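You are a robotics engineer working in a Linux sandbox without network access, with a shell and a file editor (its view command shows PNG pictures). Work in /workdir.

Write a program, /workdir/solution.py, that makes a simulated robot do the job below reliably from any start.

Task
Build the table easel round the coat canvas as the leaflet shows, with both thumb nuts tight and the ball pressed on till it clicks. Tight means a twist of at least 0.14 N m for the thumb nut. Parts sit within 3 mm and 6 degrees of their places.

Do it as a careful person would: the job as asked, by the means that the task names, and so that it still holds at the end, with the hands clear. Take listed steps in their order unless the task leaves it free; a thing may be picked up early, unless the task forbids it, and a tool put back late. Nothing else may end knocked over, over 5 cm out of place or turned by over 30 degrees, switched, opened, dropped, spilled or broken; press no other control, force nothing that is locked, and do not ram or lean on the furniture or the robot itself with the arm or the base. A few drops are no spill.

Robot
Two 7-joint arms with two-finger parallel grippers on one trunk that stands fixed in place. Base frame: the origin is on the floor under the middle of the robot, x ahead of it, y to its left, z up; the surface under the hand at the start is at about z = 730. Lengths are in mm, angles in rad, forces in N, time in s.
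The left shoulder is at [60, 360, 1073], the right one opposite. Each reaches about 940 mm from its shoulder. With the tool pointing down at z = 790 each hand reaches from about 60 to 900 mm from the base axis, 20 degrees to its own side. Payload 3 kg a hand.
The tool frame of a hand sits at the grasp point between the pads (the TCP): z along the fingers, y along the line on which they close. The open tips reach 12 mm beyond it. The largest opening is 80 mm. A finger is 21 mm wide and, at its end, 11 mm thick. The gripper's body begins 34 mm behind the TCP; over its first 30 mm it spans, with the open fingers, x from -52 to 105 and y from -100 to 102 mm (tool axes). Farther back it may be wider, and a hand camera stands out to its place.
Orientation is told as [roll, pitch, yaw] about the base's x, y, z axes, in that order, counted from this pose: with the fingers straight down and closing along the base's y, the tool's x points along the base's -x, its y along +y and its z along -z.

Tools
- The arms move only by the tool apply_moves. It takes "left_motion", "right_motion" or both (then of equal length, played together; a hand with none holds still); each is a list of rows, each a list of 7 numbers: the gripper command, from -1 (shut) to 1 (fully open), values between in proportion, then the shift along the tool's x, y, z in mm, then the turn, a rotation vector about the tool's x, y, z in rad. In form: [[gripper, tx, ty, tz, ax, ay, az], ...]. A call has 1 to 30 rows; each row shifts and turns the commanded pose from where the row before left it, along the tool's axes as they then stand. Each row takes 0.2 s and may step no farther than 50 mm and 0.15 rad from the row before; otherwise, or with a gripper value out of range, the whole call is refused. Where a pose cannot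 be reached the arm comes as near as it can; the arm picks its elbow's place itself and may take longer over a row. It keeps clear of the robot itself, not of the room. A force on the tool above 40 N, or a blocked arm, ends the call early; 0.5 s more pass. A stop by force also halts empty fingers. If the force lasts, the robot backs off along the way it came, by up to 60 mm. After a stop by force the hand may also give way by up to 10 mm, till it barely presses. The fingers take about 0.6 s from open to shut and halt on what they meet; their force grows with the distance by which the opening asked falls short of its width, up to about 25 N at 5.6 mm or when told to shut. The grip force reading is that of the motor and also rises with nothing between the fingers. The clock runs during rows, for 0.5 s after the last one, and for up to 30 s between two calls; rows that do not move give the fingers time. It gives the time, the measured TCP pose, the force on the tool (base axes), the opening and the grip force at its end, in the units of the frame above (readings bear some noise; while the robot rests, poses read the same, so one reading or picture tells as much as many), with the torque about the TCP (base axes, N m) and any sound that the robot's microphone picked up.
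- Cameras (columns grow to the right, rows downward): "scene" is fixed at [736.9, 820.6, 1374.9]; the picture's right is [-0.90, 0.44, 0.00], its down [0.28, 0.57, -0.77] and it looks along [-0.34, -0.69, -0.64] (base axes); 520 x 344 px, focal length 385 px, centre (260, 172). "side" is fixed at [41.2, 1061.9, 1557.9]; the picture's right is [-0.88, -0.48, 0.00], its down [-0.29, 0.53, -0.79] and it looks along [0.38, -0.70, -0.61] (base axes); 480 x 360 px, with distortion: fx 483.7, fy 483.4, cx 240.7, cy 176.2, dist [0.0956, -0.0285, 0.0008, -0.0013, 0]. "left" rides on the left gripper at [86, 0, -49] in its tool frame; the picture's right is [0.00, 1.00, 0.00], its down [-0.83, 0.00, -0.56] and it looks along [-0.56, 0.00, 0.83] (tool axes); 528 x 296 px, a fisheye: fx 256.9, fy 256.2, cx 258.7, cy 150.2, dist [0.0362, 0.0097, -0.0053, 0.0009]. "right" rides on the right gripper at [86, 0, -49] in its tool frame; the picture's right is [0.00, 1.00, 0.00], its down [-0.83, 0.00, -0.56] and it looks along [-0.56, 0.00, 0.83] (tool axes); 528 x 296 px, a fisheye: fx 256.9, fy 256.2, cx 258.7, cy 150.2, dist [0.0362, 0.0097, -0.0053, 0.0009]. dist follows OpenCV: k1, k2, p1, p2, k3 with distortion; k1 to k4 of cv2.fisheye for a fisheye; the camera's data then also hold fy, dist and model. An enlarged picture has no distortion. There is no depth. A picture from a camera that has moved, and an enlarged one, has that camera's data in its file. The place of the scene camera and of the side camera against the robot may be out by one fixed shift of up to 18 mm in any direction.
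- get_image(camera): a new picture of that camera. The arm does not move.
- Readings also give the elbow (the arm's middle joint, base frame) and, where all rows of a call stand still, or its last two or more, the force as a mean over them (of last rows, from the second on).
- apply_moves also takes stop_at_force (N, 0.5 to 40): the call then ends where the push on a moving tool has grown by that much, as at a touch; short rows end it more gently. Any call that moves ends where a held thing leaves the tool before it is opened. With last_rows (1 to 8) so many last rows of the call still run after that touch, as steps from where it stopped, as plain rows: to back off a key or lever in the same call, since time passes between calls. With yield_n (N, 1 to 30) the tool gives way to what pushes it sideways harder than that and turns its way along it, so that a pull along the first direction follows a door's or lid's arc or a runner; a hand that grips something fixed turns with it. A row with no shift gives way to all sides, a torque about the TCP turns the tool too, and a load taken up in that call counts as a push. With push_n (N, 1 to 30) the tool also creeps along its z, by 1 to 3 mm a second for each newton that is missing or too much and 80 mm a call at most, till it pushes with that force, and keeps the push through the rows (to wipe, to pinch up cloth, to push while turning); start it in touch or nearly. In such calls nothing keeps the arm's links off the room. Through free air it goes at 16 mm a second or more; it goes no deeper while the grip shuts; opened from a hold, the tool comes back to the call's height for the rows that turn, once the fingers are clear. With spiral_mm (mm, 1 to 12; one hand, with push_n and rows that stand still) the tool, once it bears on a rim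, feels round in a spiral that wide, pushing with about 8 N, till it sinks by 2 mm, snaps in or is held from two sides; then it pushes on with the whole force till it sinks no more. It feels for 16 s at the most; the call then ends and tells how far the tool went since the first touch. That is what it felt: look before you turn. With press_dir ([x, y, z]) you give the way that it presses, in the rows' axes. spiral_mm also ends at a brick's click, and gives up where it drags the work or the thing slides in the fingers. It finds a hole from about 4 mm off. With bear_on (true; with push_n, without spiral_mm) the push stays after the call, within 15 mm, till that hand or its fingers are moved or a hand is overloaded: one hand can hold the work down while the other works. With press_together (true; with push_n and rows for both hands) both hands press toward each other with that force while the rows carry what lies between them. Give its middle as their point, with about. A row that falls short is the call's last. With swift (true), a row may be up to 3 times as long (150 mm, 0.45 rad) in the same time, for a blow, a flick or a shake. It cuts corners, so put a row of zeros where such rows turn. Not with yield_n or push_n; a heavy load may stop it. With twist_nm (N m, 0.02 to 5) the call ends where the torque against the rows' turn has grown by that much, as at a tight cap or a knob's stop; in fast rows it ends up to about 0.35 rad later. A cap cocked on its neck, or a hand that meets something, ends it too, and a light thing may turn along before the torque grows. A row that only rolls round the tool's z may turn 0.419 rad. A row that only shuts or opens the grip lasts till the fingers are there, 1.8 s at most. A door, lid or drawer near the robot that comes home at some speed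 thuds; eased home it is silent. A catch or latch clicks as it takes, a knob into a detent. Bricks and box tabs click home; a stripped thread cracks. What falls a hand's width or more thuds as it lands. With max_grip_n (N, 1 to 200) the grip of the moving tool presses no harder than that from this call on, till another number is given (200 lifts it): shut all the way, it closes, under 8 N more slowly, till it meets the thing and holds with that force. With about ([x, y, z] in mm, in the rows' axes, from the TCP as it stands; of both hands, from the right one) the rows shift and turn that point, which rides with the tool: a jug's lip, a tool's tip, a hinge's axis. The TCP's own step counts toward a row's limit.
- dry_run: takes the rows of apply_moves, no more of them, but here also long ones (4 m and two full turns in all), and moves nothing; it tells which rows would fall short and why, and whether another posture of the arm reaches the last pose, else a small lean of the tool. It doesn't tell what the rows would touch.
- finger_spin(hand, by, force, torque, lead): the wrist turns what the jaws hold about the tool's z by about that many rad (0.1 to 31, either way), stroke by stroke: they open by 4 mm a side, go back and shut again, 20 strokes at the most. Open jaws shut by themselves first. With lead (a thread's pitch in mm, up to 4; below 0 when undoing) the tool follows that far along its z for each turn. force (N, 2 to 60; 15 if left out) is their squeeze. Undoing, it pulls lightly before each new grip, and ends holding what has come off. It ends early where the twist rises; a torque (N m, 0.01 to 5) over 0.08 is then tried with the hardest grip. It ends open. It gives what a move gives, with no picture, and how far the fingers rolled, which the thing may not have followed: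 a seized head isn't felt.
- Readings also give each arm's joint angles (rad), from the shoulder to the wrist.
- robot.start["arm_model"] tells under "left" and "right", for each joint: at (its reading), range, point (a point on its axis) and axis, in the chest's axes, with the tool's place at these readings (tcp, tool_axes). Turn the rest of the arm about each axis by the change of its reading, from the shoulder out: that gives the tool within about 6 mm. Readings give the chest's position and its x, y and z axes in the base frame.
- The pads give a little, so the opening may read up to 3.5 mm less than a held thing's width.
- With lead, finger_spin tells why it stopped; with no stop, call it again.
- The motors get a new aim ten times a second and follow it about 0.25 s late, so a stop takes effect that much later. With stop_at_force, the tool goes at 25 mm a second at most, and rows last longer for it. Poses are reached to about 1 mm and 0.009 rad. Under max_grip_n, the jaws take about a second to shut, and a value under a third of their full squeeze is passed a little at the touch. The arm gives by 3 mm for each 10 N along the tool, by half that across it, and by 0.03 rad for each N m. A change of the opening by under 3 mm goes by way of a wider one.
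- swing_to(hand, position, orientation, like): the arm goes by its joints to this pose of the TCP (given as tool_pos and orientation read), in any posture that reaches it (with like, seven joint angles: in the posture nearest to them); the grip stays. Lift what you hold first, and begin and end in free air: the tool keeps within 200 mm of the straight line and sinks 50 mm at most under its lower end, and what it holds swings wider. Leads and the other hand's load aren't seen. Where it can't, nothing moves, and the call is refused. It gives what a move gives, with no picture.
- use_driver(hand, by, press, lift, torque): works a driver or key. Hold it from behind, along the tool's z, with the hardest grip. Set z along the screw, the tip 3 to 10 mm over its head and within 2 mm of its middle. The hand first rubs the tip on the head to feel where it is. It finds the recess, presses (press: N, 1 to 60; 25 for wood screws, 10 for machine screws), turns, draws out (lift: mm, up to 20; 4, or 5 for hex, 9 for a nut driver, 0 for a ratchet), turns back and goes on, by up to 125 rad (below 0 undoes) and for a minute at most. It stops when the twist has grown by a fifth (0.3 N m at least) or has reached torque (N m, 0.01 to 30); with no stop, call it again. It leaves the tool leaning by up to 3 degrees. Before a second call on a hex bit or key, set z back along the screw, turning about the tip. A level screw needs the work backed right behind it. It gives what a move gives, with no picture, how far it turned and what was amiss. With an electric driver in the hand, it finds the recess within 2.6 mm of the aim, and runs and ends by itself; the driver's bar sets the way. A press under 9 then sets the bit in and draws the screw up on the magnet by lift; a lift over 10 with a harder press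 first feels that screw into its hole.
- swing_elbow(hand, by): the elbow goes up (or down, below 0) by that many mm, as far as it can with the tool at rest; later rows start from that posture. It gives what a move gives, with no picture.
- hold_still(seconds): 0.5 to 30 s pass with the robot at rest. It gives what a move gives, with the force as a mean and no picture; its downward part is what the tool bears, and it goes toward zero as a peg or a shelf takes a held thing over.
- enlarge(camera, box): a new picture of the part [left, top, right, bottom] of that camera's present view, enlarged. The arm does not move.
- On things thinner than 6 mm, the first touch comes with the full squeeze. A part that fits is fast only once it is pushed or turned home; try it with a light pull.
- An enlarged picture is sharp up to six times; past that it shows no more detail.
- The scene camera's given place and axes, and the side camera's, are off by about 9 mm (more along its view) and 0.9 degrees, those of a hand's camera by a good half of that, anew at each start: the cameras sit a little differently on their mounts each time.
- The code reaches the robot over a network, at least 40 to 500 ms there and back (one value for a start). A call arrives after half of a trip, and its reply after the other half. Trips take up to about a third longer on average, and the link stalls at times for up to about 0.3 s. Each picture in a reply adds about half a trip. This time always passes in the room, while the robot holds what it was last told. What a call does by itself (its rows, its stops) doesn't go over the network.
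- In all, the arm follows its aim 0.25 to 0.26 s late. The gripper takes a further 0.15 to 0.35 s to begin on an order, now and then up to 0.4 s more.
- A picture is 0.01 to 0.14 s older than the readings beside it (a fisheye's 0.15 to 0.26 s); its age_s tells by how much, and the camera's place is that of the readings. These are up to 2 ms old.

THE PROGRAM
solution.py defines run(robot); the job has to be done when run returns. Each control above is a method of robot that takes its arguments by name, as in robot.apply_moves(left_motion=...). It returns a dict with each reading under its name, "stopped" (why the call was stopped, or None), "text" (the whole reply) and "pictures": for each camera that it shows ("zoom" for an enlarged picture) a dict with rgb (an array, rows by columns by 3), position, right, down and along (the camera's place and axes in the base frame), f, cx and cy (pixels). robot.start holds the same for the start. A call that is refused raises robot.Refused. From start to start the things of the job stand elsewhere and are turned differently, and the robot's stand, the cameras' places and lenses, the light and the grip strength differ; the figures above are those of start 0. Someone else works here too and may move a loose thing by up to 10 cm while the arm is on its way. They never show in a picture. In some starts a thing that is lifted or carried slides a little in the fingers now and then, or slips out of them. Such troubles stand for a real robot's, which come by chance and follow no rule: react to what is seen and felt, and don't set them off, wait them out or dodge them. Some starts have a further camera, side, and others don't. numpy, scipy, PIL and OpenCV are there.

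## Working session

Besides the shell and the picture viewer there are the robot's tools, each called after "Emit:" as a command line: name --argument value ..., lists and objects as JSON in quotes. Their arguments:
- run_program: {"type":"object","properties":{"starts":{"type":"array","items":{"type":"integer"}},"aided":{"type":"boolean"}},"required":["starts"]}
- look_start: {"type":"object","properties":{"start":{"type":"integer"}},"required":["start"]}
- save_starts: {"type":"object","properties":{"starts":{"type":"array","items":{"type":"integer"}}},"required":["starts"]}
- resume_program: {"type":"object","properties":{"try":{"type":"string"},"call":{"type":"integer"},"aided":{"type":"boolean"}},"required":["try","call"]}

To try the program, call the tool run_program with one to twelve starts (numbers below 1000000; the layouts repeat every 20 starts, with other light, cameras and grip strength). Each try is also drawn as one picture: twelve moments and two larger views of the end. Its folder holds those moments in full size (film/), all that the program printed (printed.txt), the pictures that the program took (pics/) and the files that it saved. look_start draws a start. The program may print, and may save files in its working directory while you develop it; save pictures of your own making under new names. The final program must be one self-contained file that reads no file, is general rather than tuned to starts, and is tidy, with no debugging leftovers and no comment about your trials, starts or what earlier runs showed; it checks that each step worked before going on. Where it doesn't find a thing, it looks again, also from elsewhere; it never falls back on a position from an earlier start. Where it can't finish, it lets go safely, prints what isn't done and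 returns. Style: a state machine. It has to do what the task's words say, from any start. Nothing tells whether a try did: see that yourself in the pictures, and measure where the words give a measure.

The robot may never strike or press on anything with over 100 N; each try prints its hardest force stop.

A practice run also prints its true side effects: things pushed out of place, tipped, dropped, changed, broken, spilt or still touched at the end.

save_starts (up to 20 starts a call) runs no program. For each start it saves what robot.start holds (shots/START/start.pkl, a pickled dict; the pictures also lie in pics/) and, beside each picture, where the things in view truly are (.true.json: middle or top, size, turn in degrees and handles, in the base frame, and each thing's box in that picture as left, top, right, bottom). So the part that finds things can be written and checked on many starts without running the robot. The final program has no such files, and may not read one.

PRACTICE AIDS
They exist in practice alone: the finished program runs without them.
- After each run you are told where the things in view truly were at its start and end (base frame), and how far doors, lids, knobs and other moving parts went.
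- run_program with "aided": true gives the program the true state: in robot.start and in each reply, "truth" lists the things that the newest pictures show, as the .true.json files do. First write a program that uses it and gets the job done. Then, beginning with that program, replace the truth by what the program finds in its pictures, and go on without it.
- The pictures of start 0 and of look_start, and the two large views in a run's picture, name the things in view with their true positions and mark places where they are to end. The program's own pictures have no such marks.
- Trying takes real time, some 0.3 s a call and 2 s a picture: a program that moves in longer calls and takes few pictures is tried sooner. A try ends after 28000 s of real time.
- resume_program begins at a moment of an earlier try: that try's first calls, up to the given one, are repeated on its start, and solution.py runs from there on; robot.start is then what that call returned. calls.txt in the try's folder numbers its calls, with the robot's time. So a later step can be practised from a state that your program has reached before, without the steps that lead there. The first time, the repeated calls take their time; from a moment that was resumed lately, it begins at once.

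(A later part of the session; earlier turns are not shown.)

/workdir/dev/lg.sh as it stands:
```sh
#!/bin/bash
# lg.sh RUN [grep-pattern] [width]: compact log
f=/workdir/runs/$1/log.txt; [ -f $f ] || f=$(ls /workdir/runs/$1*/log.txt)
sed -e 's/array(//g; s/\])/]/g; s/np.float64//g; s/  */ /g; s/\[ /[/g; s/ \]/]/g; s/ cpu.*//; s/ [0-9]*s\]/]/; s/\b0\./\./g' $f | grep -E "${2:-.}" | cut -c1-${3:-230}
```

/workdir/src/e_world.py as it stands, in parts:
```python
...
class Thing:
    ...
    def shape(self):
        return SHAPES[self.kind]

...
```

View /workdir/view/a.png

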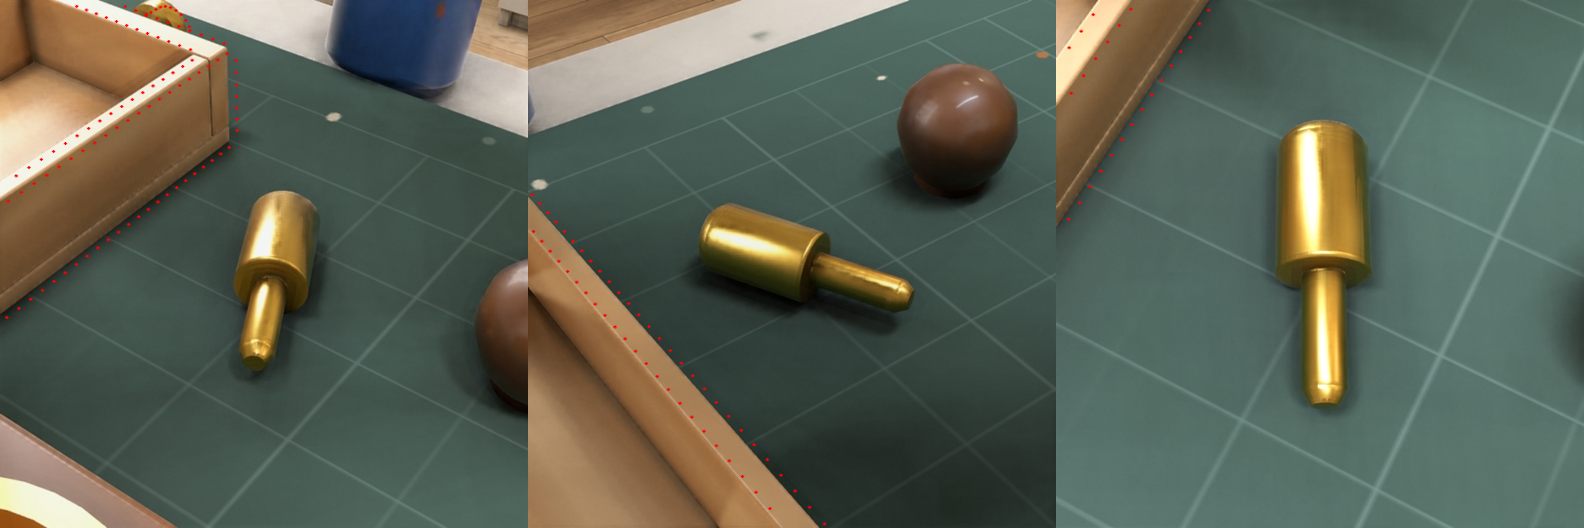

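```bash
cd /workdir && cat src/g_scout.py; sed -n 1,312p src/f_search.py
```

```text
# ---------------------------------------------------------------------------
# Looking about with the hands' cameras
# ---------------------------------------------------------------------------

LOOSE = ('upright', 'upright', 'peg', 'peg', 'ledge', 'rail', 'nut', 'nut', 'mast', 'clamp', 'ball',
         'drawer', 'pot', 'brush')
CANVAS_STAND = frame((130, -275, 0))                   # on the mat
# Where the cameras stand over the mat, for each hand.
STATIONS = (((-240, 170), (-10, 170), (-130, -40)), ((-240, -300), (-10, -310), (-130, -140)))


def direction(azimuth, elevation):
    """From a thing toward a viewer; azimuth 0 is the robot's side of it (degrees)."""
    a, e = azimuth * DEG, elevation * DEG
    return np.array([-np.cos(a) * np.cos(e), np.sin(a) * np.cos(e), np.sin(e)])


def outline_points(thing):
    return apply(thing.pose, thing.shape.cloud[::1 + len(thing.shape.cloud) // 40])


class Scout:
    """Finds the things on the table and keeps their poses up to date."""

    def __init__(self, rig, world):
        self.rig, self.world = rig, world
        self.box = None
        self.sweeps = 0

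    def take_turn(self, arm):
        """Send the other arm out of the way."""
        park(self.world, self.rig.other(arm))
        return arm

    def nearer_arm(self, point):
        return min(self.rig.arms, key=lambda arm: np.linalg.norm(arm.chain.points[1] - point))

    def first_look(self):
        """Find the mat from high up."""
        world, views = self.world, []
        for arm in self.rig.arms:
            arm.move(shifted(arm.pose, 60 * Z), pace=20)
        for ahead, aside in ((400, 260), (500, 340), (300, 200)):
            for arm in self.rig.arms[::-1]:
                travel(world, arm, frame((ahead, 0, TABLE_HEIGHT + 500) + aside * arm.outward, TOOL_DOWN)
                       @ turn(0.1 * Y))
            for arm, y in itertools.product(self.rig.arms, (-260, 260)):
                views.append(arm.picture(arm.pose[:3, 3] * (1, 1, 0) + (220, y, TABLE_HEIGHT), 900))
            pose = find_mat(views)
            if pose is not None:
                world.mat = world.add('mat', pose)
                world.add('room', pose)
                return views
        raise Trouble('the work mat is not in sight')

    def sweep(self):
        """Pictures of the whole table, from other places each time."""
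        views, phase = [], 2.4 * self.sweeps
        stray = 70 * min(self.sweeps, 1) * np.array([np.cos(phase), np.sin(phase)])
        self.sweeps += 1
        for arm, stations in zip(self.rig.arms, STATIONS):
            self.take_turn(arm)
            for station in stations:
                pose = frame(apply(self.world.mat.pose, (*(station + stray), 400)) + 86 * X, TOOL_DOWN) @ turn(0.12 * Y)
                inward = unit((arm.chain.points[1] - pose[:3, 3]) * (1, 1, 0))
                choices = [shifted(pose, d * inward) for d in range(0, 400, 15)]
                pose = choices[np.argmin(np.maximum(arm.chain.solve(np.array(choices))[1], 1.0))]
                if try_travel(self.world, arm, pose):
                    views += [arm.picture(pose[:3, 3] + (50, y, -400), 470) for y in (-170, 170)]
        return views

    def table_area(self):
        return apply(self.world.mat.pose, (70, -110, 0)), (300, 560)

    def find_prints(self, views):
        """Set out the room, the leaflet and the canvas anew round the mat; tells whether they were seen."""
        world, mat = self.world, self.world.mat.pose
        canvas = self.find_canvas(views, mat @ CANVAS_STAND)
        if canvas is None:
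            return False
        world.things = [thing for thing in world.things if thing.kind not in ('room', 'leaflet', 'canvas')]
        world.add('room', mat)
        world.add('leaflet', find_print('leaflet', views, mat @ frame((240, 0, -MAT_THICKNESS)), (72, 150, 21))[1])
        world.add('canvas', canvas)
        return True

    @staticmethod
    def find_canvas(views, expected):
        for reach in ((6, 6, 0), (126, 126, 45)):
            score, pose = find_print('canvas', views, expected, reach)
            if score > 0.5:
                return pose
        return None

    def box_views(self, arm):
        """Pictures of the box from all round, which tell how the camera sits on the hand."""
        views = []
        for azimuth, elevation, distance in ((-60, 50, 270), (-75, 30, 180), (0, 30, 270), (0, 55, 160), (75, 30, 180),
                                             (60, 50, 270), (0, 84, 270)):
            wish = direction(azimuth, elevation)
            if go_and_see(self.world, arm, outline_points(self.box), distance,
                          lambda directions: 3 * np.linalg.norm(directions - wish, axis=1), but=[self.box]):
                views.append(arm.picture(self.box.centre, 290))
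        return views

    def survey(self):
        """Find everything, and calibrate the cameras on it."""
        world = self.world
        first, views = self.first_look(), []
        for _ in range(3):
            views += self.sweep()
            calibrate([world.mat], views, (16, 12, 10, 8, 6, 4, 3, 2))
            for view in first:
                view.correct()
            found = self.find_prints(views + first) and find_parts(
                world, ['box'], views + first, world.screens(), *self.table_area())
            note('fixed', p6(world.mat.pose), found and len(found), len(views))  # dev
            if found:
                break
            snap('fixed', views + first, [(SHAPES['mat'], world.mat.pose)])  # dev
        else:
            raise Trouble('the box or the canvas is not in sight')
        self.box = world.add('box', level(found[0][1]))
        for arm in self.rig.arms[::-1]:
            views += self.box_views(self.take_turn(arm))
        calibrate([world.mat, self.box], views, (10, 8, 6, 5, 4, 3, 3, 2, 2, 1.5))
        self.find_prints(views)
        self.add_found(views, *self.table_area())
        sturdy = [part for part in world.loose() if MATERIAL.get(part.kind) == 'beech']
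        calibrate([world.mat, self.box, *sturdy], views, (3, 2, 2, 1.5, 1, 1))
        self.search_blind_spots(views)

    def missing(self):
        return list((Counter(LOOSE) - Counter(thing.kind for thing in self.world.things)).elements())

    def add_found(self, views, middle, half):
        for kind, pose in find_parts(self.world, self.missing(), views, self.world.screens(), middle, half):
            self.world.add(kind, pose)

    def search_blind_spots(self, views):
        """While parts are missing, look at the places that the views show worst."""
        world, (middle, half) = self.world, self.table_area()
        spots = middle + [(x, y, 0) for x in range(-half[0], half[0], 20) for y in range(-half[1], half[1], 20)]
        reach = np.min([np.linalg.norm(spots - arm.chain.points[1], axis=1) for arm in self.rig.arms], 0)
        spots = spots[world.on_table(spots) & (reach < 900)] + 6 * Z
        spots = spots[~screened(middle + 1e5 * Z, spots, self.world.screens())]
        shown = np.linalg.norm(spots - self.box.centre, axis=1) / 400
        for _ in range(4):
            if not self.missing():
                return
            for view in views:
                seen = view.contains(view.project(spots), 10) & ~view.hidden(spots, self.world.screens())
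                shown += seen * unit(view.eye - spots)[:, 2] ** 2
            patch = np.linalg.norm(spots - spots[shown.argmin()], axis=1) < 80
            shown[patch] += 1.5
            views = self.look_round(spots[patch], 300, 260)
            self.add_found(views, spots[patch].mean(0), (130, 130))

    def look_round(self, points, size, distance, but=()):
        """Two pictures of some points, from well separated directions if the hand gets there."""
        views, middle = [], points.mean(0)
        arm = self.take_turn(self.nearer_arm(middle))

        def dislike(directions):
            cost = 0.4 * np.abs(directions[:, 2] - (0.9 if views else 0.62))
            return cost + sum(5 * np.maximum(directions @ unit(view.eye - middle) - 0.62, 0) for view in views)

        for _ in range(2):
            if go_and_see(self.world, arm, points, distance, dislike, but, elevations=(84, 68, 54, 41)):
                views.append(arm.picture(middle, size))
        return views

    def inspect(self, part):
        """Look closely at a loose part and renew its pose; gives the views, or None if it is gone."""
        radius = part.shape.radius
        views = self.look_round(outline_points(part), 2 * radius + 50, max(170, 2.6 * radius), [part])
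        if part.kind == 'canvas':
            pose = self.find_canvas(views, part.pose)
            found = [] if pose is None else [('canvas', pose)]
        else:
            kinds = ['peg', 'nut'] if MATERIAL[part.kind] == 'brass' else [part.kind]
            others = self.world.screens(part)
            found = [(kind, lay_flat(self.world, kind, pose, views, others)) for kind, pose in
                     find_parts(self.world, kinds, views, others, part.centre, (radius + 30,) * 2, part)]
        if not found:
            return None
        before = part.centre
        part.kind, part.pose = found[0]
        return views if np.linalg.norm(part.centre - before) < 15 else self.inspect(part)

    def look_for(self, part):
        """Forget where a part was, and search round that place."""
        self.world.things.remove(part)
        middle = np.r_[part.centre[:2], self.world.floor(part.centre)]
        patch = middle + [(x, y, 10) for x in range(-90, 91, 45) for y in range(-90, 91, 45)]
        self.add_found(self.look_round(patch, 420, 330), middle, (190, 190))

    def find_box(self):
        """The box's pose, searched for round its last place."""
        middle = self.box.pose[:3, 3]
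        patch = middle + [(x, y, 30) for x in (-130, 0, 130) for y in (-130, 0, 130)]
        views = self.look_round(patch, 560, 420, self.world.standing())
        others = [(part.shape, part.pose) for part in self.world.loose()]
        for _, pose in find_parts(self.world, ['box'], views, others, middle, (220, 220), self.box):
            return level(shifted(pose, (middle[2] - pose[2, 3]) * Z))
        raise Trouble('the box is not in sight')

    def find(self, kind, near):
        """A loose part of a kind, freshly seen, with the views of it."""
        swept = False
        for _ in range(6):
            parts = [part for part in self.world.loose() if part.kind == kind]
            if parts:
                part = min(parts, key=lambda part: np.linalg.norm(part.centre - near))
                views = self.inspect(part)
                if not views:
                    self.look_for(part)
                elif part.kind == kind:
                    return part, views
            elif not swept:
                swept, views = True, self.sweep()
                self.add_found(views, *self.table_area())
                self.search_blind_spots(views)
        raise Trouble(f'no {kind} is in sight')
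# ---------------------------------------------------------------------------
# Finding things: by colour and outline first, then by their edges
# ---------------------------------------------------------------------------

MATERIAL = {'box': 'walnut', 'upright': 'beech', 'ledge': 'beech', 'rail': 'beech', 'mast': 'beech',
            'drawer': 'beech', 'clamp': 'walnut', 'ball': 'walnut', 'peg': 'brass', 'nut': 'brass',
            'pot': 'blue', 'brush': 'red'}
# Hue range (degrees in the plane of log red/green and log green/blue) and least saturation.
HUES = {'beech': (28, 78, 0.09), 'walnut': (2, 52, 0.10), 'brass': (60, 135, 0.17), 'blue': (195, 275, 0.13),
        'red': (-25, 60, 0.15)}
MAT_TINT = np.array([-0.30, 0.03, -0.78])      # the mat against the table: two hues and brightness
# The directions, in its own axes, that may point up when a part lies about.
RESTS = {'box': [Z], 'upright': [Y], 'ledge': [Z, -Z, X, -X], 'rail': [Z, -Z, X], 'mast': [X, Y],
         'drawer': [Z, -Z, Y, -Y], 'clamp': [Z - 0.14 * X, 0.15 * X - Z, X, -X, Y, -Y],
         'ball': [Z, -Z, X, X + Z, X - Z], 'peg': [Z, -Z, X], 'nut': [Z, -Z, X, X + Z],
         'pot': [Z, -Z, X, 2 * Z + X], 'brush': [Z]}
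ROUND = {'peg': Z, 'nut': Z, 'ball': Z, 'pot': Z, 'brush': Y}


def ramp(values, low, high):
    return np.clip((values - low) / (high - low), 0, 1)


def tints(view):
    log = np.log(cv2.GaussianBlur(view.rgb.astype(np.float32), (0, 0), 0.8) + 6)
    return np.dstack([log[..., 0] - log[..., 1], log[..., 1] - log[..., 2], log.mean(2)])


def pixel_grid(view, step=1):
    return np.dstack(np.meshgrid(*[np.arange(0, n, step) for n in view.size])).astype(float)


def paint(view, mask, shape, pose, corner=(0, 0)):
    """Mark a shape's outline in a mask whose first pixel is the view's pixel `corner`."""
    for vertices in shape.solids:
        world = apply(pose, vertices)
        if ((world - view.eye) @ view.pose[:3, 2] > 2).any():
            pixels = np.clip(view.project(world) - corner, -2e4, 2e4)
            cv2.fillConvexPoly(mask, cv2.convexHull(np.round(8 * pixels).astype(np.int32)), 1, shift=3)
    return mask


class Colours:
    """How much each pixel of a view looks like each material, where it may show a loose part."""

    def __init__(self, world, view, known):
        self.view = view
        ground = view.at_height(pixel_grid(view, 4), world.mat.pose[2, 3] - MAT_THICKNESS)
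        table = world.on_table(ground) & ((ground - view.eye) @ view.pose[:3, 2] > 0)
        self.free = cv2.resize(table.astype(np.uint8), tuple(view.size), interpolation=cv2.INTER_NEAREST)
        for shape, pose in (*view.screens, *known):
            self.set_aside(shape, pose)
        tint = tints(view)
        on_mat = world.floor(ground) > ground[..., 2] + 1
        whites = (tint[::4, ::4] - on_mat[..., None] * MAT_TINT)[self.free[::4, ::4] > 0]
        white = np.median(whites, 0) if len(whites) > 50 else np.array([0.15, 0.12, 5.1])
        for width in (0.15, 0.08, 0.05, 0.05):
            weight = np.exp(-0.5 * (((whites - white) / (width, width, 0.5)) ** 2).sum(1))
            white = (weight @ whites + 1e-3 * white) / (weight.sum() + 1e-3)
        tint -= white
        hue, depth = np.arctan2(tint[..., 1], tint[..., 0]) / DEG, np.hypot(tint[..., 0], tint[..., 1])
        self.like = {}                     # from 0 to 255
        for material, (low, high, least) in HUES.items():
            off = np.abs(hue - (low + high) / 2)
            likely = ramp(np.minimum(off, np.abs(360 - off)) - (high - low) / 2, 6, -6) * ramp(depth / least, 0.6, 1.4)
            if material == 'walnut':
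                likely *= ramp(tint[..., 2], 0.0, -0.25)
            self.like[material] = (255 * likely).astype(np.uint8)

    def set_aside(self, shape, pose):
        taken = paint(self.view, np.zeros_like(self.free), shape, pose)
        self.free &= 1 - cv2.dilate(taken, np.ones((5, 5), np.uint8))

    def cover(self, kind, pose):
        """Area and colour share (mm^2) within a part's outline, and in a band round it."""
        view, shape = self.view, SHAPES[kind]
        scale = view.scale(apply(pose, shape.centre))
        band, pixels = int(max(3, 4 * scale)), view.project(apply(pose, shape.vertices))
        low = np.clip(pixels.min(0) - band - 2, 0, view.size).astype(int)
        high = np.clip(pixels.max(0) + band + 3, 0, view.size).astype(int)
        if (high <= low).any():
            return np.zeros(4)
        window = np.s_[low[1]:high[1], low[0]:high[0]]
        free, likely = self.free[window] > 0, self.like[MATERIAL[kind]][window] / 255
        if kind in ('drawer', 'box'):
            likely = np.maximum(likely, self.like['brass'][window] / 255)
        outside = 1 - paint(view, np.zeros(free.shape, np.uint8), shape, pose, low)
        away = cv2.distanceTransform(outside, cv2.DIST_L2, 3)
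        inside, round_it = free & (away == 0), free & (away > 1.1) & (away <= band + 1)
        return np.array([inside.sum(), likely[inside].sum(), round_it.sum(), likely[round_it].sum()]) / scale ** 2


def colour_match(kind, pose, colours):
    """Near 1 where the part's colour fills its outline and ends there."""
    area, filled, band, spilt = sum(c.cover(kind, pose) for c in colours)
    return filled / (area + 30) - spilt / (band + 30)


def plan_view(colours, material, points):
    """How much the material shows at a sheet of points, over all views."""
    total, weights = 0, 0.05
    for c in colours:
        pixels = c.view.project_sheet(points)
        steep = unit(c.view.eye - points[::4, ::4])[..., 2].astype(np.float32)
        weight = sample(c.free, pixels) * c.view.contains(pixels) * cv2.resize(steep ** 4, points.shape[1::-1])
        total, weights = total + weight * sample(c.like[material], pixels) / 255, weights + weight
    return (total / weights).astype(np.float32)


def grid_step(kind):
    return 4.0 if SHAPES[kind].radius > 45 else 2.5


@functools.lru_cache(maxsize=None)
def footprints(kind):
    """For each way a part can lie: its pose over its middle, that middle's height, and a template."""
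    shape, step, found = SHAPES[kind], grid_step(kind), []
    middle = shape.cloud.mean(0)
    half = int((shape.radius + 14) / step)
    lifts = (0, 8) if kind in ('upright', 'mast', 'brush') else (0,)      # these may lie on rests
    for rest, (up, lift) in enumerate(itertools.product(RESTS[kind], lifts)):
        upright = kind in ROUND and abs(unit(up) @ ROUND[kind]) > 0.99
        for yaw in np.linspace(0, 2 * np.pi, 1 if upright else 36 if shape.radius > 45 else 12, endpoint=False):
            pose = frame(R=rot(yaw * Z) @ swing(up, Z)) @ frame(-middle)
            mask = np.zeros((2 * half + 1,) * 2, np.uint8)
            for vertices in shape.solids:
                corners = np.round(8 * (apply(pose, vertices)[:, 1::-1] / step + half)).astype(np.int32)
                cv2.fillConvexPoly(mask, cv2.convexHull(corners), 1, shift=3)
            band = cv2.dilate(mask, np.ones((3, 3), np.uint8), iterations=int(8 / step)) - mask
            template = (mask / mask.sum() - band / band.sum()).astype(np.float32)
            found.append((rest, pose, lift - apply(pose, shape.vertices)[:, 2].min(), template))
    return found


def guesses(world, kind, colours, middle, half, places):
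    """Likely poses of a part within a rectangle, in lists that share one place."""
    axes = [np.arange(m - h, m + h, grid_step(kind)) for m, h in zip(middle, half)]
    ground = np.dstack([*np.meshgrid(*axes, indexing='ij'), np.zeros((len(axes[0]), len(axes[1])))])
    ground[..., 2] = cv2.dilate(world.floor(ground), np.ones((5, 5), np.uint8))
    sheets, peaks = {}, []
    for rest, pose, height, template in footprints(kind):
        lift = 4 * round(height / 4)
        if lift not in sheets:
            sheets[lift] = plan_view(colours, MATERIAL[kind], ground + lift * Z)
        scores = cv2.matchTemplate(np.pad(sheets[lift], len(template) // 2), template, cv2.TM_CCORR)
        for _ in range(places):
            i, j = np.unravel_index(scores.argmax(), scores.shape)
            peaks.append((scores[i, j], rest, shifted(pose, ground[i, j] + height * Z)))
            scores[max(i - 7, 0):i + 8, max(j - 7, 0):j + 8] = -1
    found, shape = [], SHAPES[kind]
    for score, rest, pose in sorted(peaks, key=lambda peak: -peak[0]):
        here = apply(pose, shape.centre)
        place = next((p for p in found if np.linalg.norm((p[0] - here)[:2]) < max(18, 0.4 * shape.radius)), None)
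        if not place and len(found) < places and score > 0.25:
            found.append((here, score, [(rest, pose)]))
        elif place and score > 0.65 * place[1]:
            alike = [other for r, other in place[2] if r == rest]
            if len(alike) < 4 and all(gap(other, pose)[1] > 1.0 for other in alike):
                place[2].append((rest, pose))
    return [[pose for _, pose in poses] for _, _, poses in found]


def best_views(views, point, count):
    """The views that show a point largest."""
    seen = [view for view in views if view.contains(view.project(point), 10) and not view.hidden(point[None])[0]]
    return sorted(seen, key=lambda view: -view.scale(point))[:count]


def lookalikes(kind, pose):
    """The pose, and others in which the part would show much the same outline."""
    shape = SHAPES[kind]
    if kind == 'ball':
        return [pose]
    middle = frame(np.median(shape.cloud, 0) if kind == 'drawer' else shape.cloud.mean(0))
    turns = [np.pi * X] if kind in ROUND else [np.pi * X, np.pi * Y, np.pi * Z]
    turns += [np.pi / 2 * Z, -np.pi / 2 * Z] * (kind in ('clamp', 'upright'))
    poses = [pose] + [pose @ middle @ turn(vector) @ inv(middle) for vector in turns]
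    length = np.eye(3)[np.ptp(shape.vertices, axis=0).argmax()]
    return poses + [pose @ frame(d * length) for d in (-6, 6) if shape.radius > 45]


def identify(world, kind, poses, colours, others):
    """Fit each guess of how a part lies; gives the best one's score and pose."""
    shape = SHAPES[kind]
    views = best_views([c.view for c in colours], apply(poses[0], shape.centre), 4)
    others = [(s, T) for s, T in others
              if any(screened(view.eye, apply(poses[0], shape.vertices), [(s, T)]).any() for view in views)]

    def rating(pose):
        share, count = agreement(shape, pose, views, others)
        lift = world.lift(shape, pose)
        return share + colour_match(kind, pose, colours) - 0.05 * max(-lift - 2, lift - 10, 0), share * count

    def ranked(poses, reaches):
        poses = [fit(shape, pose, views, reaches, (6, 6, 5, 0.2, 0.2, 0.25), others) for pose in poses]
        scores, supports = np.array([rating(pose) for pose in poses]).T
        return [(scores[i] / 2, poses[i]) for i in np.argsort(-scores - 0.6 * supports / (supports.max() + 1))]

    poses = [pose for _, pose in ranked(poses, (6, 4, 3, 2, 1.5))]
    poses = [pose for _, pose in ranked(lookalikes(kind, poses[0]) + poses[1:3], (3, 2, 1.5, 1))]
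    return ranked(poses[:2], (1.5, 1, 0.7, 0.7))[0]


def find_parts(world, kinds, views, known, middle, half, hint=None):
    """Look for parts of the listed kinds within a rectangle; gives (kind, pose) of those found.

    known lists the solids that are accounted for; hint is a thing as it was last seen.
    Large parts are settled first.
    """
    known, found = list(known), []
    colours = [Colours(world, view, known) for view in views]
    for group in (('box',), ('drawer', 'ledge'), ('rail', 'upright'), ('mast', 'clamp', 'pot'),
                  ('brush',), ('nut', 'peg', 'ball')):
        wanted, rated = [kind for kind in kinds if kind in group], []
        for kind in set(wanted):
            places = 1 + sum(MATERIAL[other] == MATERIAL[kind] for other in wanted)
            starts = guesses(world, kind, colours, middle, half, places)
            if hint and hint.kind == kind:
                starts = [[hint.pose, *poses] for poses in starts[:1]] + starts[1:] or [[hint.pose]]
            for poses in starts:
                rated.append((*identify(world, kind, poses, colours, known), kind))
        for score, pose, kind in sorted(rated, key=lambda entry: -entry[0]):
            if kind in wanted and score > 0.5 and colour_match(kind, pose, colours) > 0.35:
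                wanted.remove(kind)
                found.append((kind, pose))
                known.append((SHAPES[kind], pose))
                for c in colours:
                    c.set_aside(SHAPES[kind], pose)
    return found


def lay_flat(world, kind, pose, views, others):
    """The nearest pose in which a part lies squarely on the table, if the pictures allow it; else its own."""
    shape, up = SHAPES[kind], pose[2, :3]
    rests = [*unit(RESTS[kind]), *np.eye(3), *-np.eye(3)]
    if kind in ROUND:
        rests = [ROUND[kind], -ROUND[kind], unit(up * (1 - ROUND[kind]))]
    rest = max(rests, key=lambda rest: rest @ up)
    if rest @ up < (0.85 if kind == 'ball' else 0.97):
        return pose
    flat = nudge(pose, apply(pose, shape.centre), np.r_[0, 0, 0, rotvec(swing(pose[:3, :3] @ rest, Z))])
    lift = world.lift(shape, flat)
    flat = fit(shape, shifted(flat, -lift * (lift < 4) * Z), views, (1.5, 1, 0.7),
               (3, 3, 0.2 if lift < 4 else 2, 0.001, 0.001, 0.1), others)
    shares = [agreement(shape, T, views, others, 0.8)[0] for T in (flat, pose)]
    note('lay flat', kind, np.degrees(np.arccos(min(rest @ up, 1))), lift, tuple(shares))  # dev
    return flat if shares[0] > shares[1] - 0.04 else pose


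def find_mat(views):
    """The pose of the one large green rectangle on the table, or None."""
    step = 6.0
    axes = np.arange(0, 1300, step), np.arange(-900, 900, step)
    ground = np.dstack([*np.meshgrid(*axes, indexing='ij'), np.full((len(axes[0]), len(axes[1])), TABLE_HEIGHT)])
    total, weights = 0, 0.01
    for view in views:
        pixels = view.project_sheet(ground)
        free = np.zeros(view.rgb.shape[:2], np.uint8)
        for shape, pose in view.screens:
            paint(view, free, shape, pose)
        weight = view.contains(pixels) * (1.0 - sample(free, pixels))
        tint = sample(tints(view), pixels)
        tint -= np.median(tint[weight > 0], 0)
        total, weights = total + weight * ramp(tint[..., 0], -0.12, -0.24) * (tint[..., 2] < 0), weights + weight
    green, best = (total / weights).astype(np.float32), (0.3, None)
    square = np.dstack(np.meshgrid(*[np.arange(-72, 73) * step] * 2, indexing='ij'))
    for yaw in np.arange(-88, 90, 2) * DEG:
        out = (np.abs(square @ rot(yaw * Z)[:2, :2]) - MAT_HALF).max(2)
        inner, outer = (out < 0) & (out > -25), (out > 0) & (out < 25)
        scores = cv2.filter2D(green, -1, (inner / inner.sum() - outer / outer.sum()).astype(np.float32))
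        if scores.max() > best[0]:
            place = ground[np.unravel_index(scores.argmax(), scores.shape)]
            best = scores.max(), frame(place + MAT_THICKNESS * Z, rot(yaw * Z))
    return best[1]


def face_points(x, *patches):
    """Points on an upright face, for patches given as (y values, z values)."""
    return np.array([(x, y, z) for ys, zs in patches for y in ys for z in zs], float)


# The dark and the blank places of the two printed things.
PRINTS = {
    'leaflet': (apply(PAGE, face_points(0, ((-148, -120, -92), (30, 55, 78)), ((142, 160, 178), (220,)),
                                        ((22, 40, 55), (32,)), ((40,), (55, 70)), ((-80,), (147,)))),
                apply(PAGE, face_points(0, ((-170, -70), (30, 55, 78)), ((142, 160, 178), (197, 250)),
                                        ((0, 80), (32, 70)), ((-108, -52), (147,))))),
    'canvas': (face_points(-8, ((-16, 0, 16), (25, 45, 62)), ((-9, 9), (92, 104))),
               face_points(-8, ((-43, 43), (25, 50, 75, 130)), ((-28, 28), (135,))))}


def find_print(kind, views, around, reach, others=()):
    """The pose of a printed thing that stands within reach (x, y, yaw) of a pose, and its edges' score."""
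    dark, blank = PRINTS[kind]
    signs = np.r_[np.full(len(dark), -1 / len(dark)), np.full(len(blank), 1 / len(blank))]
    shifts = np.array(list(itertools.product(*[np.arange(-r, r + 1, 6.0) for r in reach[:2]], [0])))
    lights = [cv2.GaussianBlur(tints(view)[..., 2], (0, 0), 2.0) for view in views]
    rated = []
    for yaw in np.arange(-reach[2], reach[2] + 1, 3) * DEG:
        points = apply(around, shifts[:, None] + np.vstack([dark, blank]) @ rot(yaw * Z).T)
        scores = 0
        for view, light in zip(views, lights):
            pixels = view.project_sheet(points)
            seen, values = view.contains(pixels), sample(light, pixels)
            mean = (values * seen).sum(1, keepdims=True) / (seen.sum(1, keepdims=True) + 1e-6)
            scores = scores + (np.clip(values - mean, -0.4, 0.4) * seen) @ signs
        rated.append((scores.max(), around @ frame(shifts[scores.argmax()], rot(yaw * Z))))
    shape, fitted = SHAPES[kind], []
    for _, pose in sorted(rated, key=lambda entry: -entry[0])[:3]:
        pose = fit(shape, pose, views, (8, 6, 4, 3, 2, 1.5, 1), (10, 10, 1, 0.002, 0.002, 0.1), others)
        fitted.append((agreement(shape, pose, views, others, 1.0)[0], pose))
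    return max(fitted, key=lambda entry: entry[0])
```

```bash
cd /workdir && grep -E "^(43[6-9]|440) " runs/031_start11/replies.txt | sed -E 's/([0-9]\.[0-9]{3})[0-9]+/\1/g; s/right_[a-z_ ]+: [^|]*\| //g' | cut -c1-720; dev/lg.sh 031_start11 "." 200 | sed -n '/ledge CARRY/,/ledge CONFIRM/p' | grep -v caught; python3 - <<'EOF'
import cv2,glob,numpy as np
fs=sorted(glob.glob('/workdir/runs/031_start11/snap/04[15]*ALIGN.jpg')); print(fs)
ims=[cv2.imread(f) for f in fs]; w=max(i.shape[1] for i in ims)
cv2.imwrite('/workdir/view/a.png',cv2.resize(np.vstack([np.pad(i,((0,0),(0,w-i.shape[1]),(0,0))) for i in ims]),None,fx=0.75,fy=0.75,interpolation=cv2.INTER_AREA))
EOF
```

```text
436 apply_moves {'left_motion': '12 rows', 'stop_at_force': 2.5} clock: 807.4 | left_tool_pos: [723.8, 67.3, 936.0] | left_orientation: [-0.139, -0.339, -1.527] | left_ft_force: [0.0, -0.2, 0.8] | left_moment: [0.09, 0.0, 0.0] | left_opening: 50.1 | left_grip_force: 40.4 | left_joint angles: [0.286, 0.7, 0.068, 1.41, 0.368, 1.07, -1.398] | left joints allow a turn about the tool's z of: [2.793, -3.665] | stopped in row 6 (left hand): the force on the tool changed by as much as was asked; the commanded pose now lies on the row's line, as far along as the tool got
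437 apply_moves {'left_motion': '2 rows'} clock: 808.4 | left_tool_pos: [723.6, 66.6, 935.8] | left_orientation: [-0.14, -0.335, -1.529] | left_ft_force: [-0.7, 0.5, 1.6] | left_moment: [0.13, -0.04, -0.02] | left_opening: 50.1 | left_grip_force: 39.6 | left_joint angles: [0.288, 0.7, 0.066, 1.41, 0.367, 1.07, -1.396] | left joints allow a turn about the tool's z of: [2.793, -3.665]
438 apply_moves {'left_motion': '11 rows', 'stop_at_force': 2.5} clock: 810.5 | left_tool_pos: [725.1, 67.5, 936.8] | left_orientation: [-0.143, -0.354, -1.529] | left_ft_force: [0.9, -0.2, 1.1] | left_moment: [0.13, -0.02, -0.03] | left_opening: 50.1 | left_grip_force: 39.9 | left_joint angles: [0.276, 0.702, 0.075, 1.408, 0.38, 1.072, -1.41] | left joints allow a turn about the tool's z of: [2.793, -3.665] | stopped in row 7 (left hand): the force on the tool changed by as much as was asked; the commanded pose now lies on the row's line, as far along as the tool got
439 apply_moves {'left_motion': '2 rows'} clock: 811.5 | left_tool_pos: [724.9, 67.4, 937.0] | left_orientation: [-0.139, -0.356, -1.522] | left_ft_force: [0.7, 0.6, 3.4] | left_moment: [0.24, 0.0, -0.04] | left_opening: 50.1 | left_grip_force: 40.0 | left_joint angles: [0.276, 0.696, 0.077, 1.417, 0.384, 1.061, -1.407] | left joints allow a turn about the tool's z of: [2.793, -3.665]
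440 apply_moves {'left_motion': '16 rows'} clock: 815.3 | left_tool_pos: [729.9, 67.2, 977.6] | left_orientation: [-0.15, -0.351, -1.516] | left_ft_force: [-0.4, -0.3, -0.9] | left_moment: [0.0, 0.01, 0.0] | left_opening: 50.1 | left_grip_force: 39.7 | left_joint angles: [0.272, 0.677, 0.075, 1.342, 0.363, 1.161, -1.367] | left joints allow a turn about the tool's z of: [2.793, -3.665]
[402] == ledge CARRY
[402] route direct .32 z [-.13 -.34 -.93] x [-.05 .94 -.34] 61 1
[405] == ledge ALIGN
[416] in hand [.32 .57 -.56 .39 -.01 -.21] .85
[417] box [.73 .04 -.03 . . -.17] .89 1065
[417] easel [688.21 80.09 738.43 . . .02] [[.13, .03, -.02], [-.01, .01, -.], [.08, .01, .03], [.01, .04, -.01], [. , .03, .01]]
[417] joint [-.1 -.02 -.09 .07 .02 .13] supports [[-.01, .1 , -.12, -.04, .07, -.12], [.26, .13, -.07, -.11, .08, .14]]
[417] == ledge INSERT
[432] fed 92.6 7 [.45 .59 .] aside [-.29 1.06 .] F [.11 .9 -.08]
[439] TROUBLE the left arm did not get there: it fell short
[439] == ledge RECOVER
[440] == ledge CARRY
[440] route direct 1.48 z [-.12 -.34 -.93] x [-.04 .94 -.34] 61 0
[441] == ledge ALIGN
[453] in hand [.09 .29 .01 -.07 .05 -.08] .8
[454] box [.35 .01 .03 . -. .01] .87 980
[454] easel [688.51 80.02 738.42 . . .05] [[.07, .18, -.09], [.03, .11, .04], [-.01, .01, -.02], [.04, -.07, .03], [.04, -.03, .01]]
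[454] joint [-.16 -.01 -.03 -.03 -.03 .15] supports [[.16, .32, -.27, .01, .01, .07], [.2 , .33, -.2 , -.14, .06, .37]]
[454] == ledge INSERT
[459] fed 92.63 2 [-.22 -.48 .] aside [-.44 .41 .] F [.17 .5 -.48]
[461] fed 93.74 1 [.34 .08 .] aside [. . .] F [.13 -.3 -.18]
[462] fed 53.57 1 [.94 -.27 .] aside [. . .] F [.62 .1 -.11]
[462] heard []
[462] == ledge CONFIRM
['/workdir/runs/031_start11/snap/0417_ALIGN.jpg', '/workdir/runs/031_start11/snap/0454_ALIGN.jpg']
```

View /workdir/view/a.png

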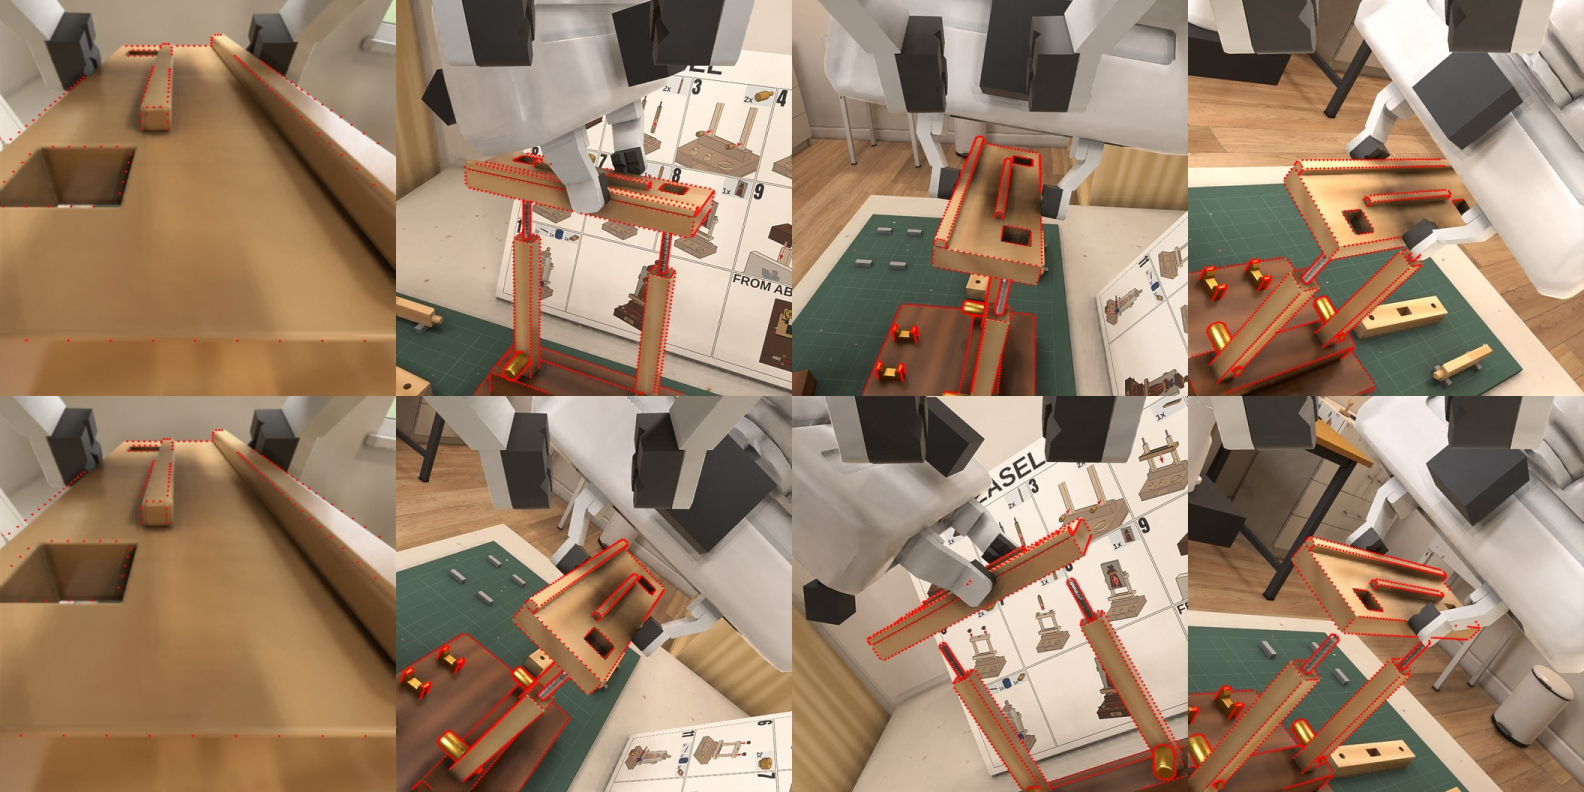

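```bash
cd /workdir && for s in 11 13 14 18; do grep "==" runs/031_start$s/log.txt | tail -1; done; free -m; cat dev/ed.py; cat dev/t_plan.py
```

```text
[810 1514s] == right_thumb_nut RECOVER cpu 259 real 1346 mem 309
[688 1104s] == right_thumb_nut RECOVER cpu 179 real 1049 mem 308
[291 536s] == right_peg RECOVER cpu 132 real 563 mem 306
[197 296s] == left_upright RECOVER cpu 97 real 403 mem 305
               total        used        free      shared  buff/cache   available
Mem:            3991         341        3540          13         338        3650
Swap:              0           0           0
def sub(fn,a,b,n=1):
    fn='/workdir/src/'+fn if '/' not in fn else fn
    s=open(fn).read(); assert s.count(a)>=1,(fn,a[:60]); open(fn,'w').write(s.replace(a,b) if n==0 else s.replace(a,b,n))
def cut(fn,a,b,new):
    """replace from the start of a up to (not including) b; b=None: to the end"""
    fn='/workdir/src/'+fn if '/' not in fn else fn
    s=open(fn).read(); i=s.index(a); j=len(s) if b is None else s.index(b,i+1); open(fn,'w').write(s[:i]+new+s[j:])
"""offline rehearsal of the plans (grips, routes, travel) on a surveyed world: t_plan.py RUN [RUN...]"""
exec(open('/workdir/dev/lib.py').read())
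cv2.setNumThreads(1)
def note(*a): pass
def flat(w,part):
    if part.kind=='canvas': return
    up=part.pose[2,:3]
    c=[u for u in (*np.eye(3),*-np.eye(3)) if u@up>0.995]
    T=part.pose
    if c and part.kind!='clamp': T=nudge(part.pose,part.centre,np.r_[0,0,0,rotvec(swing(part.pose[:3,:3]@c[0],Z))])
    lift=w.lift(part.shape,T); part.pose=shifted(T,-lift*Z) if lift<4 else T
def put(arm,pose,q): arm.pose=arm.aim=pose; arm.q=q
def go(w,arm,goal,like,tag):
    t=time.time(); way=plan_travel(w,arm,goal,like); how=''
    if not way: way=plan_travel(w,arm,goal,like,True); how='RRT'
    if not way: print('     NO WAY',tag); q=arm.chain.solve(goal,like)[0][0]
    else: q=way[-1]
    if how and way: print('     RRT',tag,len(way),f'{time.time()-t:.0f}s')
    put(arm,goal,q)
def rehearse(b,only=None):
    w,rig=b.world,b.rig
    for k in [k for k in vars(b) if hasattr(Builder,k)]: delattr(b,k)
    for a in rig.arms:
        a.chain.middle=(a.chain.low+a.chain.high)/2; a.snags=[]; a.held=None; put(a,rest_pose(a),a.chain.solve(rest_pose(a))[0][0])
    for t in w.loose(): flat(w,t)
    b.easel=E=Easel(w,b.scout.box); b.set_aside=[]
    def find(kind,near):
        return min([t for t in w.loose() if t.kind==kind],key=lambda t:np.linalg.norm(t.centre-near)),None
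    b.scout.find=find
    t=time.time(); b.foresee(); print('  errands',[(t.kind,t.centre.round(0)) for t in b.errands],f'{time.time()-t:.0f}s',flush=True)
    for st in STEPS:
        b.step=st; b.set_aside=[]; place=E.box.pose@st.place
        if not [t for t in w.loose() if t.kind==st.kind]: print('  no',st.kind); E.parts[st.name]=Thing(st.kind,place); continue
        for k in range(8):
            t=time.time(); last={}; orig=Builder.plan_from_table
            def spy(world):
                r=orig(b,world); last.setdefault('r',r); return r
            b.plan_from_table=spy
            try: s=b.find()
            except Trouble as e: print('  FAIL',st.name,b.part.centre,b.part.pose[:3,2],flush=True); break
            r=last['r']; part=b.part
            if s is State.FIND: print(f'   {part.kind} cost {r.cost:.1f} -> errands',[t.kind for t in b.errands],f'{time.time()-t:.0f}s',flush=True); continue
            L=r.option; p=L.before; arm=p.arm
            if r.cost>3.5 or r.by!='direct' or VERB: print(f'  {st.name:15s} {part.kind} {time.time()-t:.0f}s {r.by[:4]} {arm.side[0]} {p.cost:.1f}/{r.cost:.1f} at',p.grip.pose[:3,3].round(0),'z',p.tool[:3,2].round(1),'->',L.tool[:3,3].round(0),'z',L.tool[:3,2].round(1),L.stop,flush=True)
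            arm.opening=p.opening; go(w,arm,p.tool@frame(-STROKE*Z),p.posture,'take')
            T=shifted(p.tool,60*Z); put(arm,T,arm.chain.solve(T,p.posture)[0][0]); arm.held=part; arm.opening=p.grip.width
            if r.by=='hand_over':
                arm.grasp=p.grip.pose; go(w,arm,next(meetings(w,arm,L)),None,'meet'); arm.held=None; put(arm,rest_pose(arm),arm.chain.solve(rest_pose(arm))[0][0]); break
            if r.by=='stopover':
                best=None
                for up,_ in STEADY_RESTS[part.kind]:
                    for S in symmetries(part.kind):
                        P=L.tool@inv(S@p.grip.pose)
                        if (P[:3,:3]@up)[2]>0.999 and best is None: best=P,S@p.grip.pose
                part.pose,arm.grasp=best; go(w,arm,shifted(L.tool,60*Z),L.posture,'put')
            else:
                berth=b.berth(w); arm.grasp=inv(berth.way[0])@L.tool; go(w,arm,berth.way[-1]@arm.grasp,L.posture,'carry')
                part.pose=place; T=berth.way[L.stop]@arm.grasp@frame(-STROKE*Z); put(arm,T,arm.chain.solve(T,L.posture)[0][0])
            arm.held=None; arm.opening=L.opening; go(w,arm,rest_pose(arm),None,'park')
            if r.by=='direct': break
            if b.errands: b.end_errand()
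        part=b.part; part.pose=place; part.built_in=True; E.parts[st.name]=part
        if st.kind=='nut':
            t=time.time(); S,o=plan_stroke(w,rig,part,place); print(f'     stroke {o.arm.side} {o.cost:.1f} n={len(S)} lean {np.degrees(np.arccos(min(1,-S[0][:3,2]@place[:3,2]))):.0f} {time.time()-t:.0f}s')
VERB='-v' in sys.argv
if __name__=='__main__':
  for s in sys.argv[1:]:
    if s[0]=='-': continue
    b=ck(s,'_FIND'); t=time.time()
    print('start',s,b.scout.box.pose[:3,3],flush=True); rehearse(b); print(f'  total {time.time()-t:.0f}s')
```

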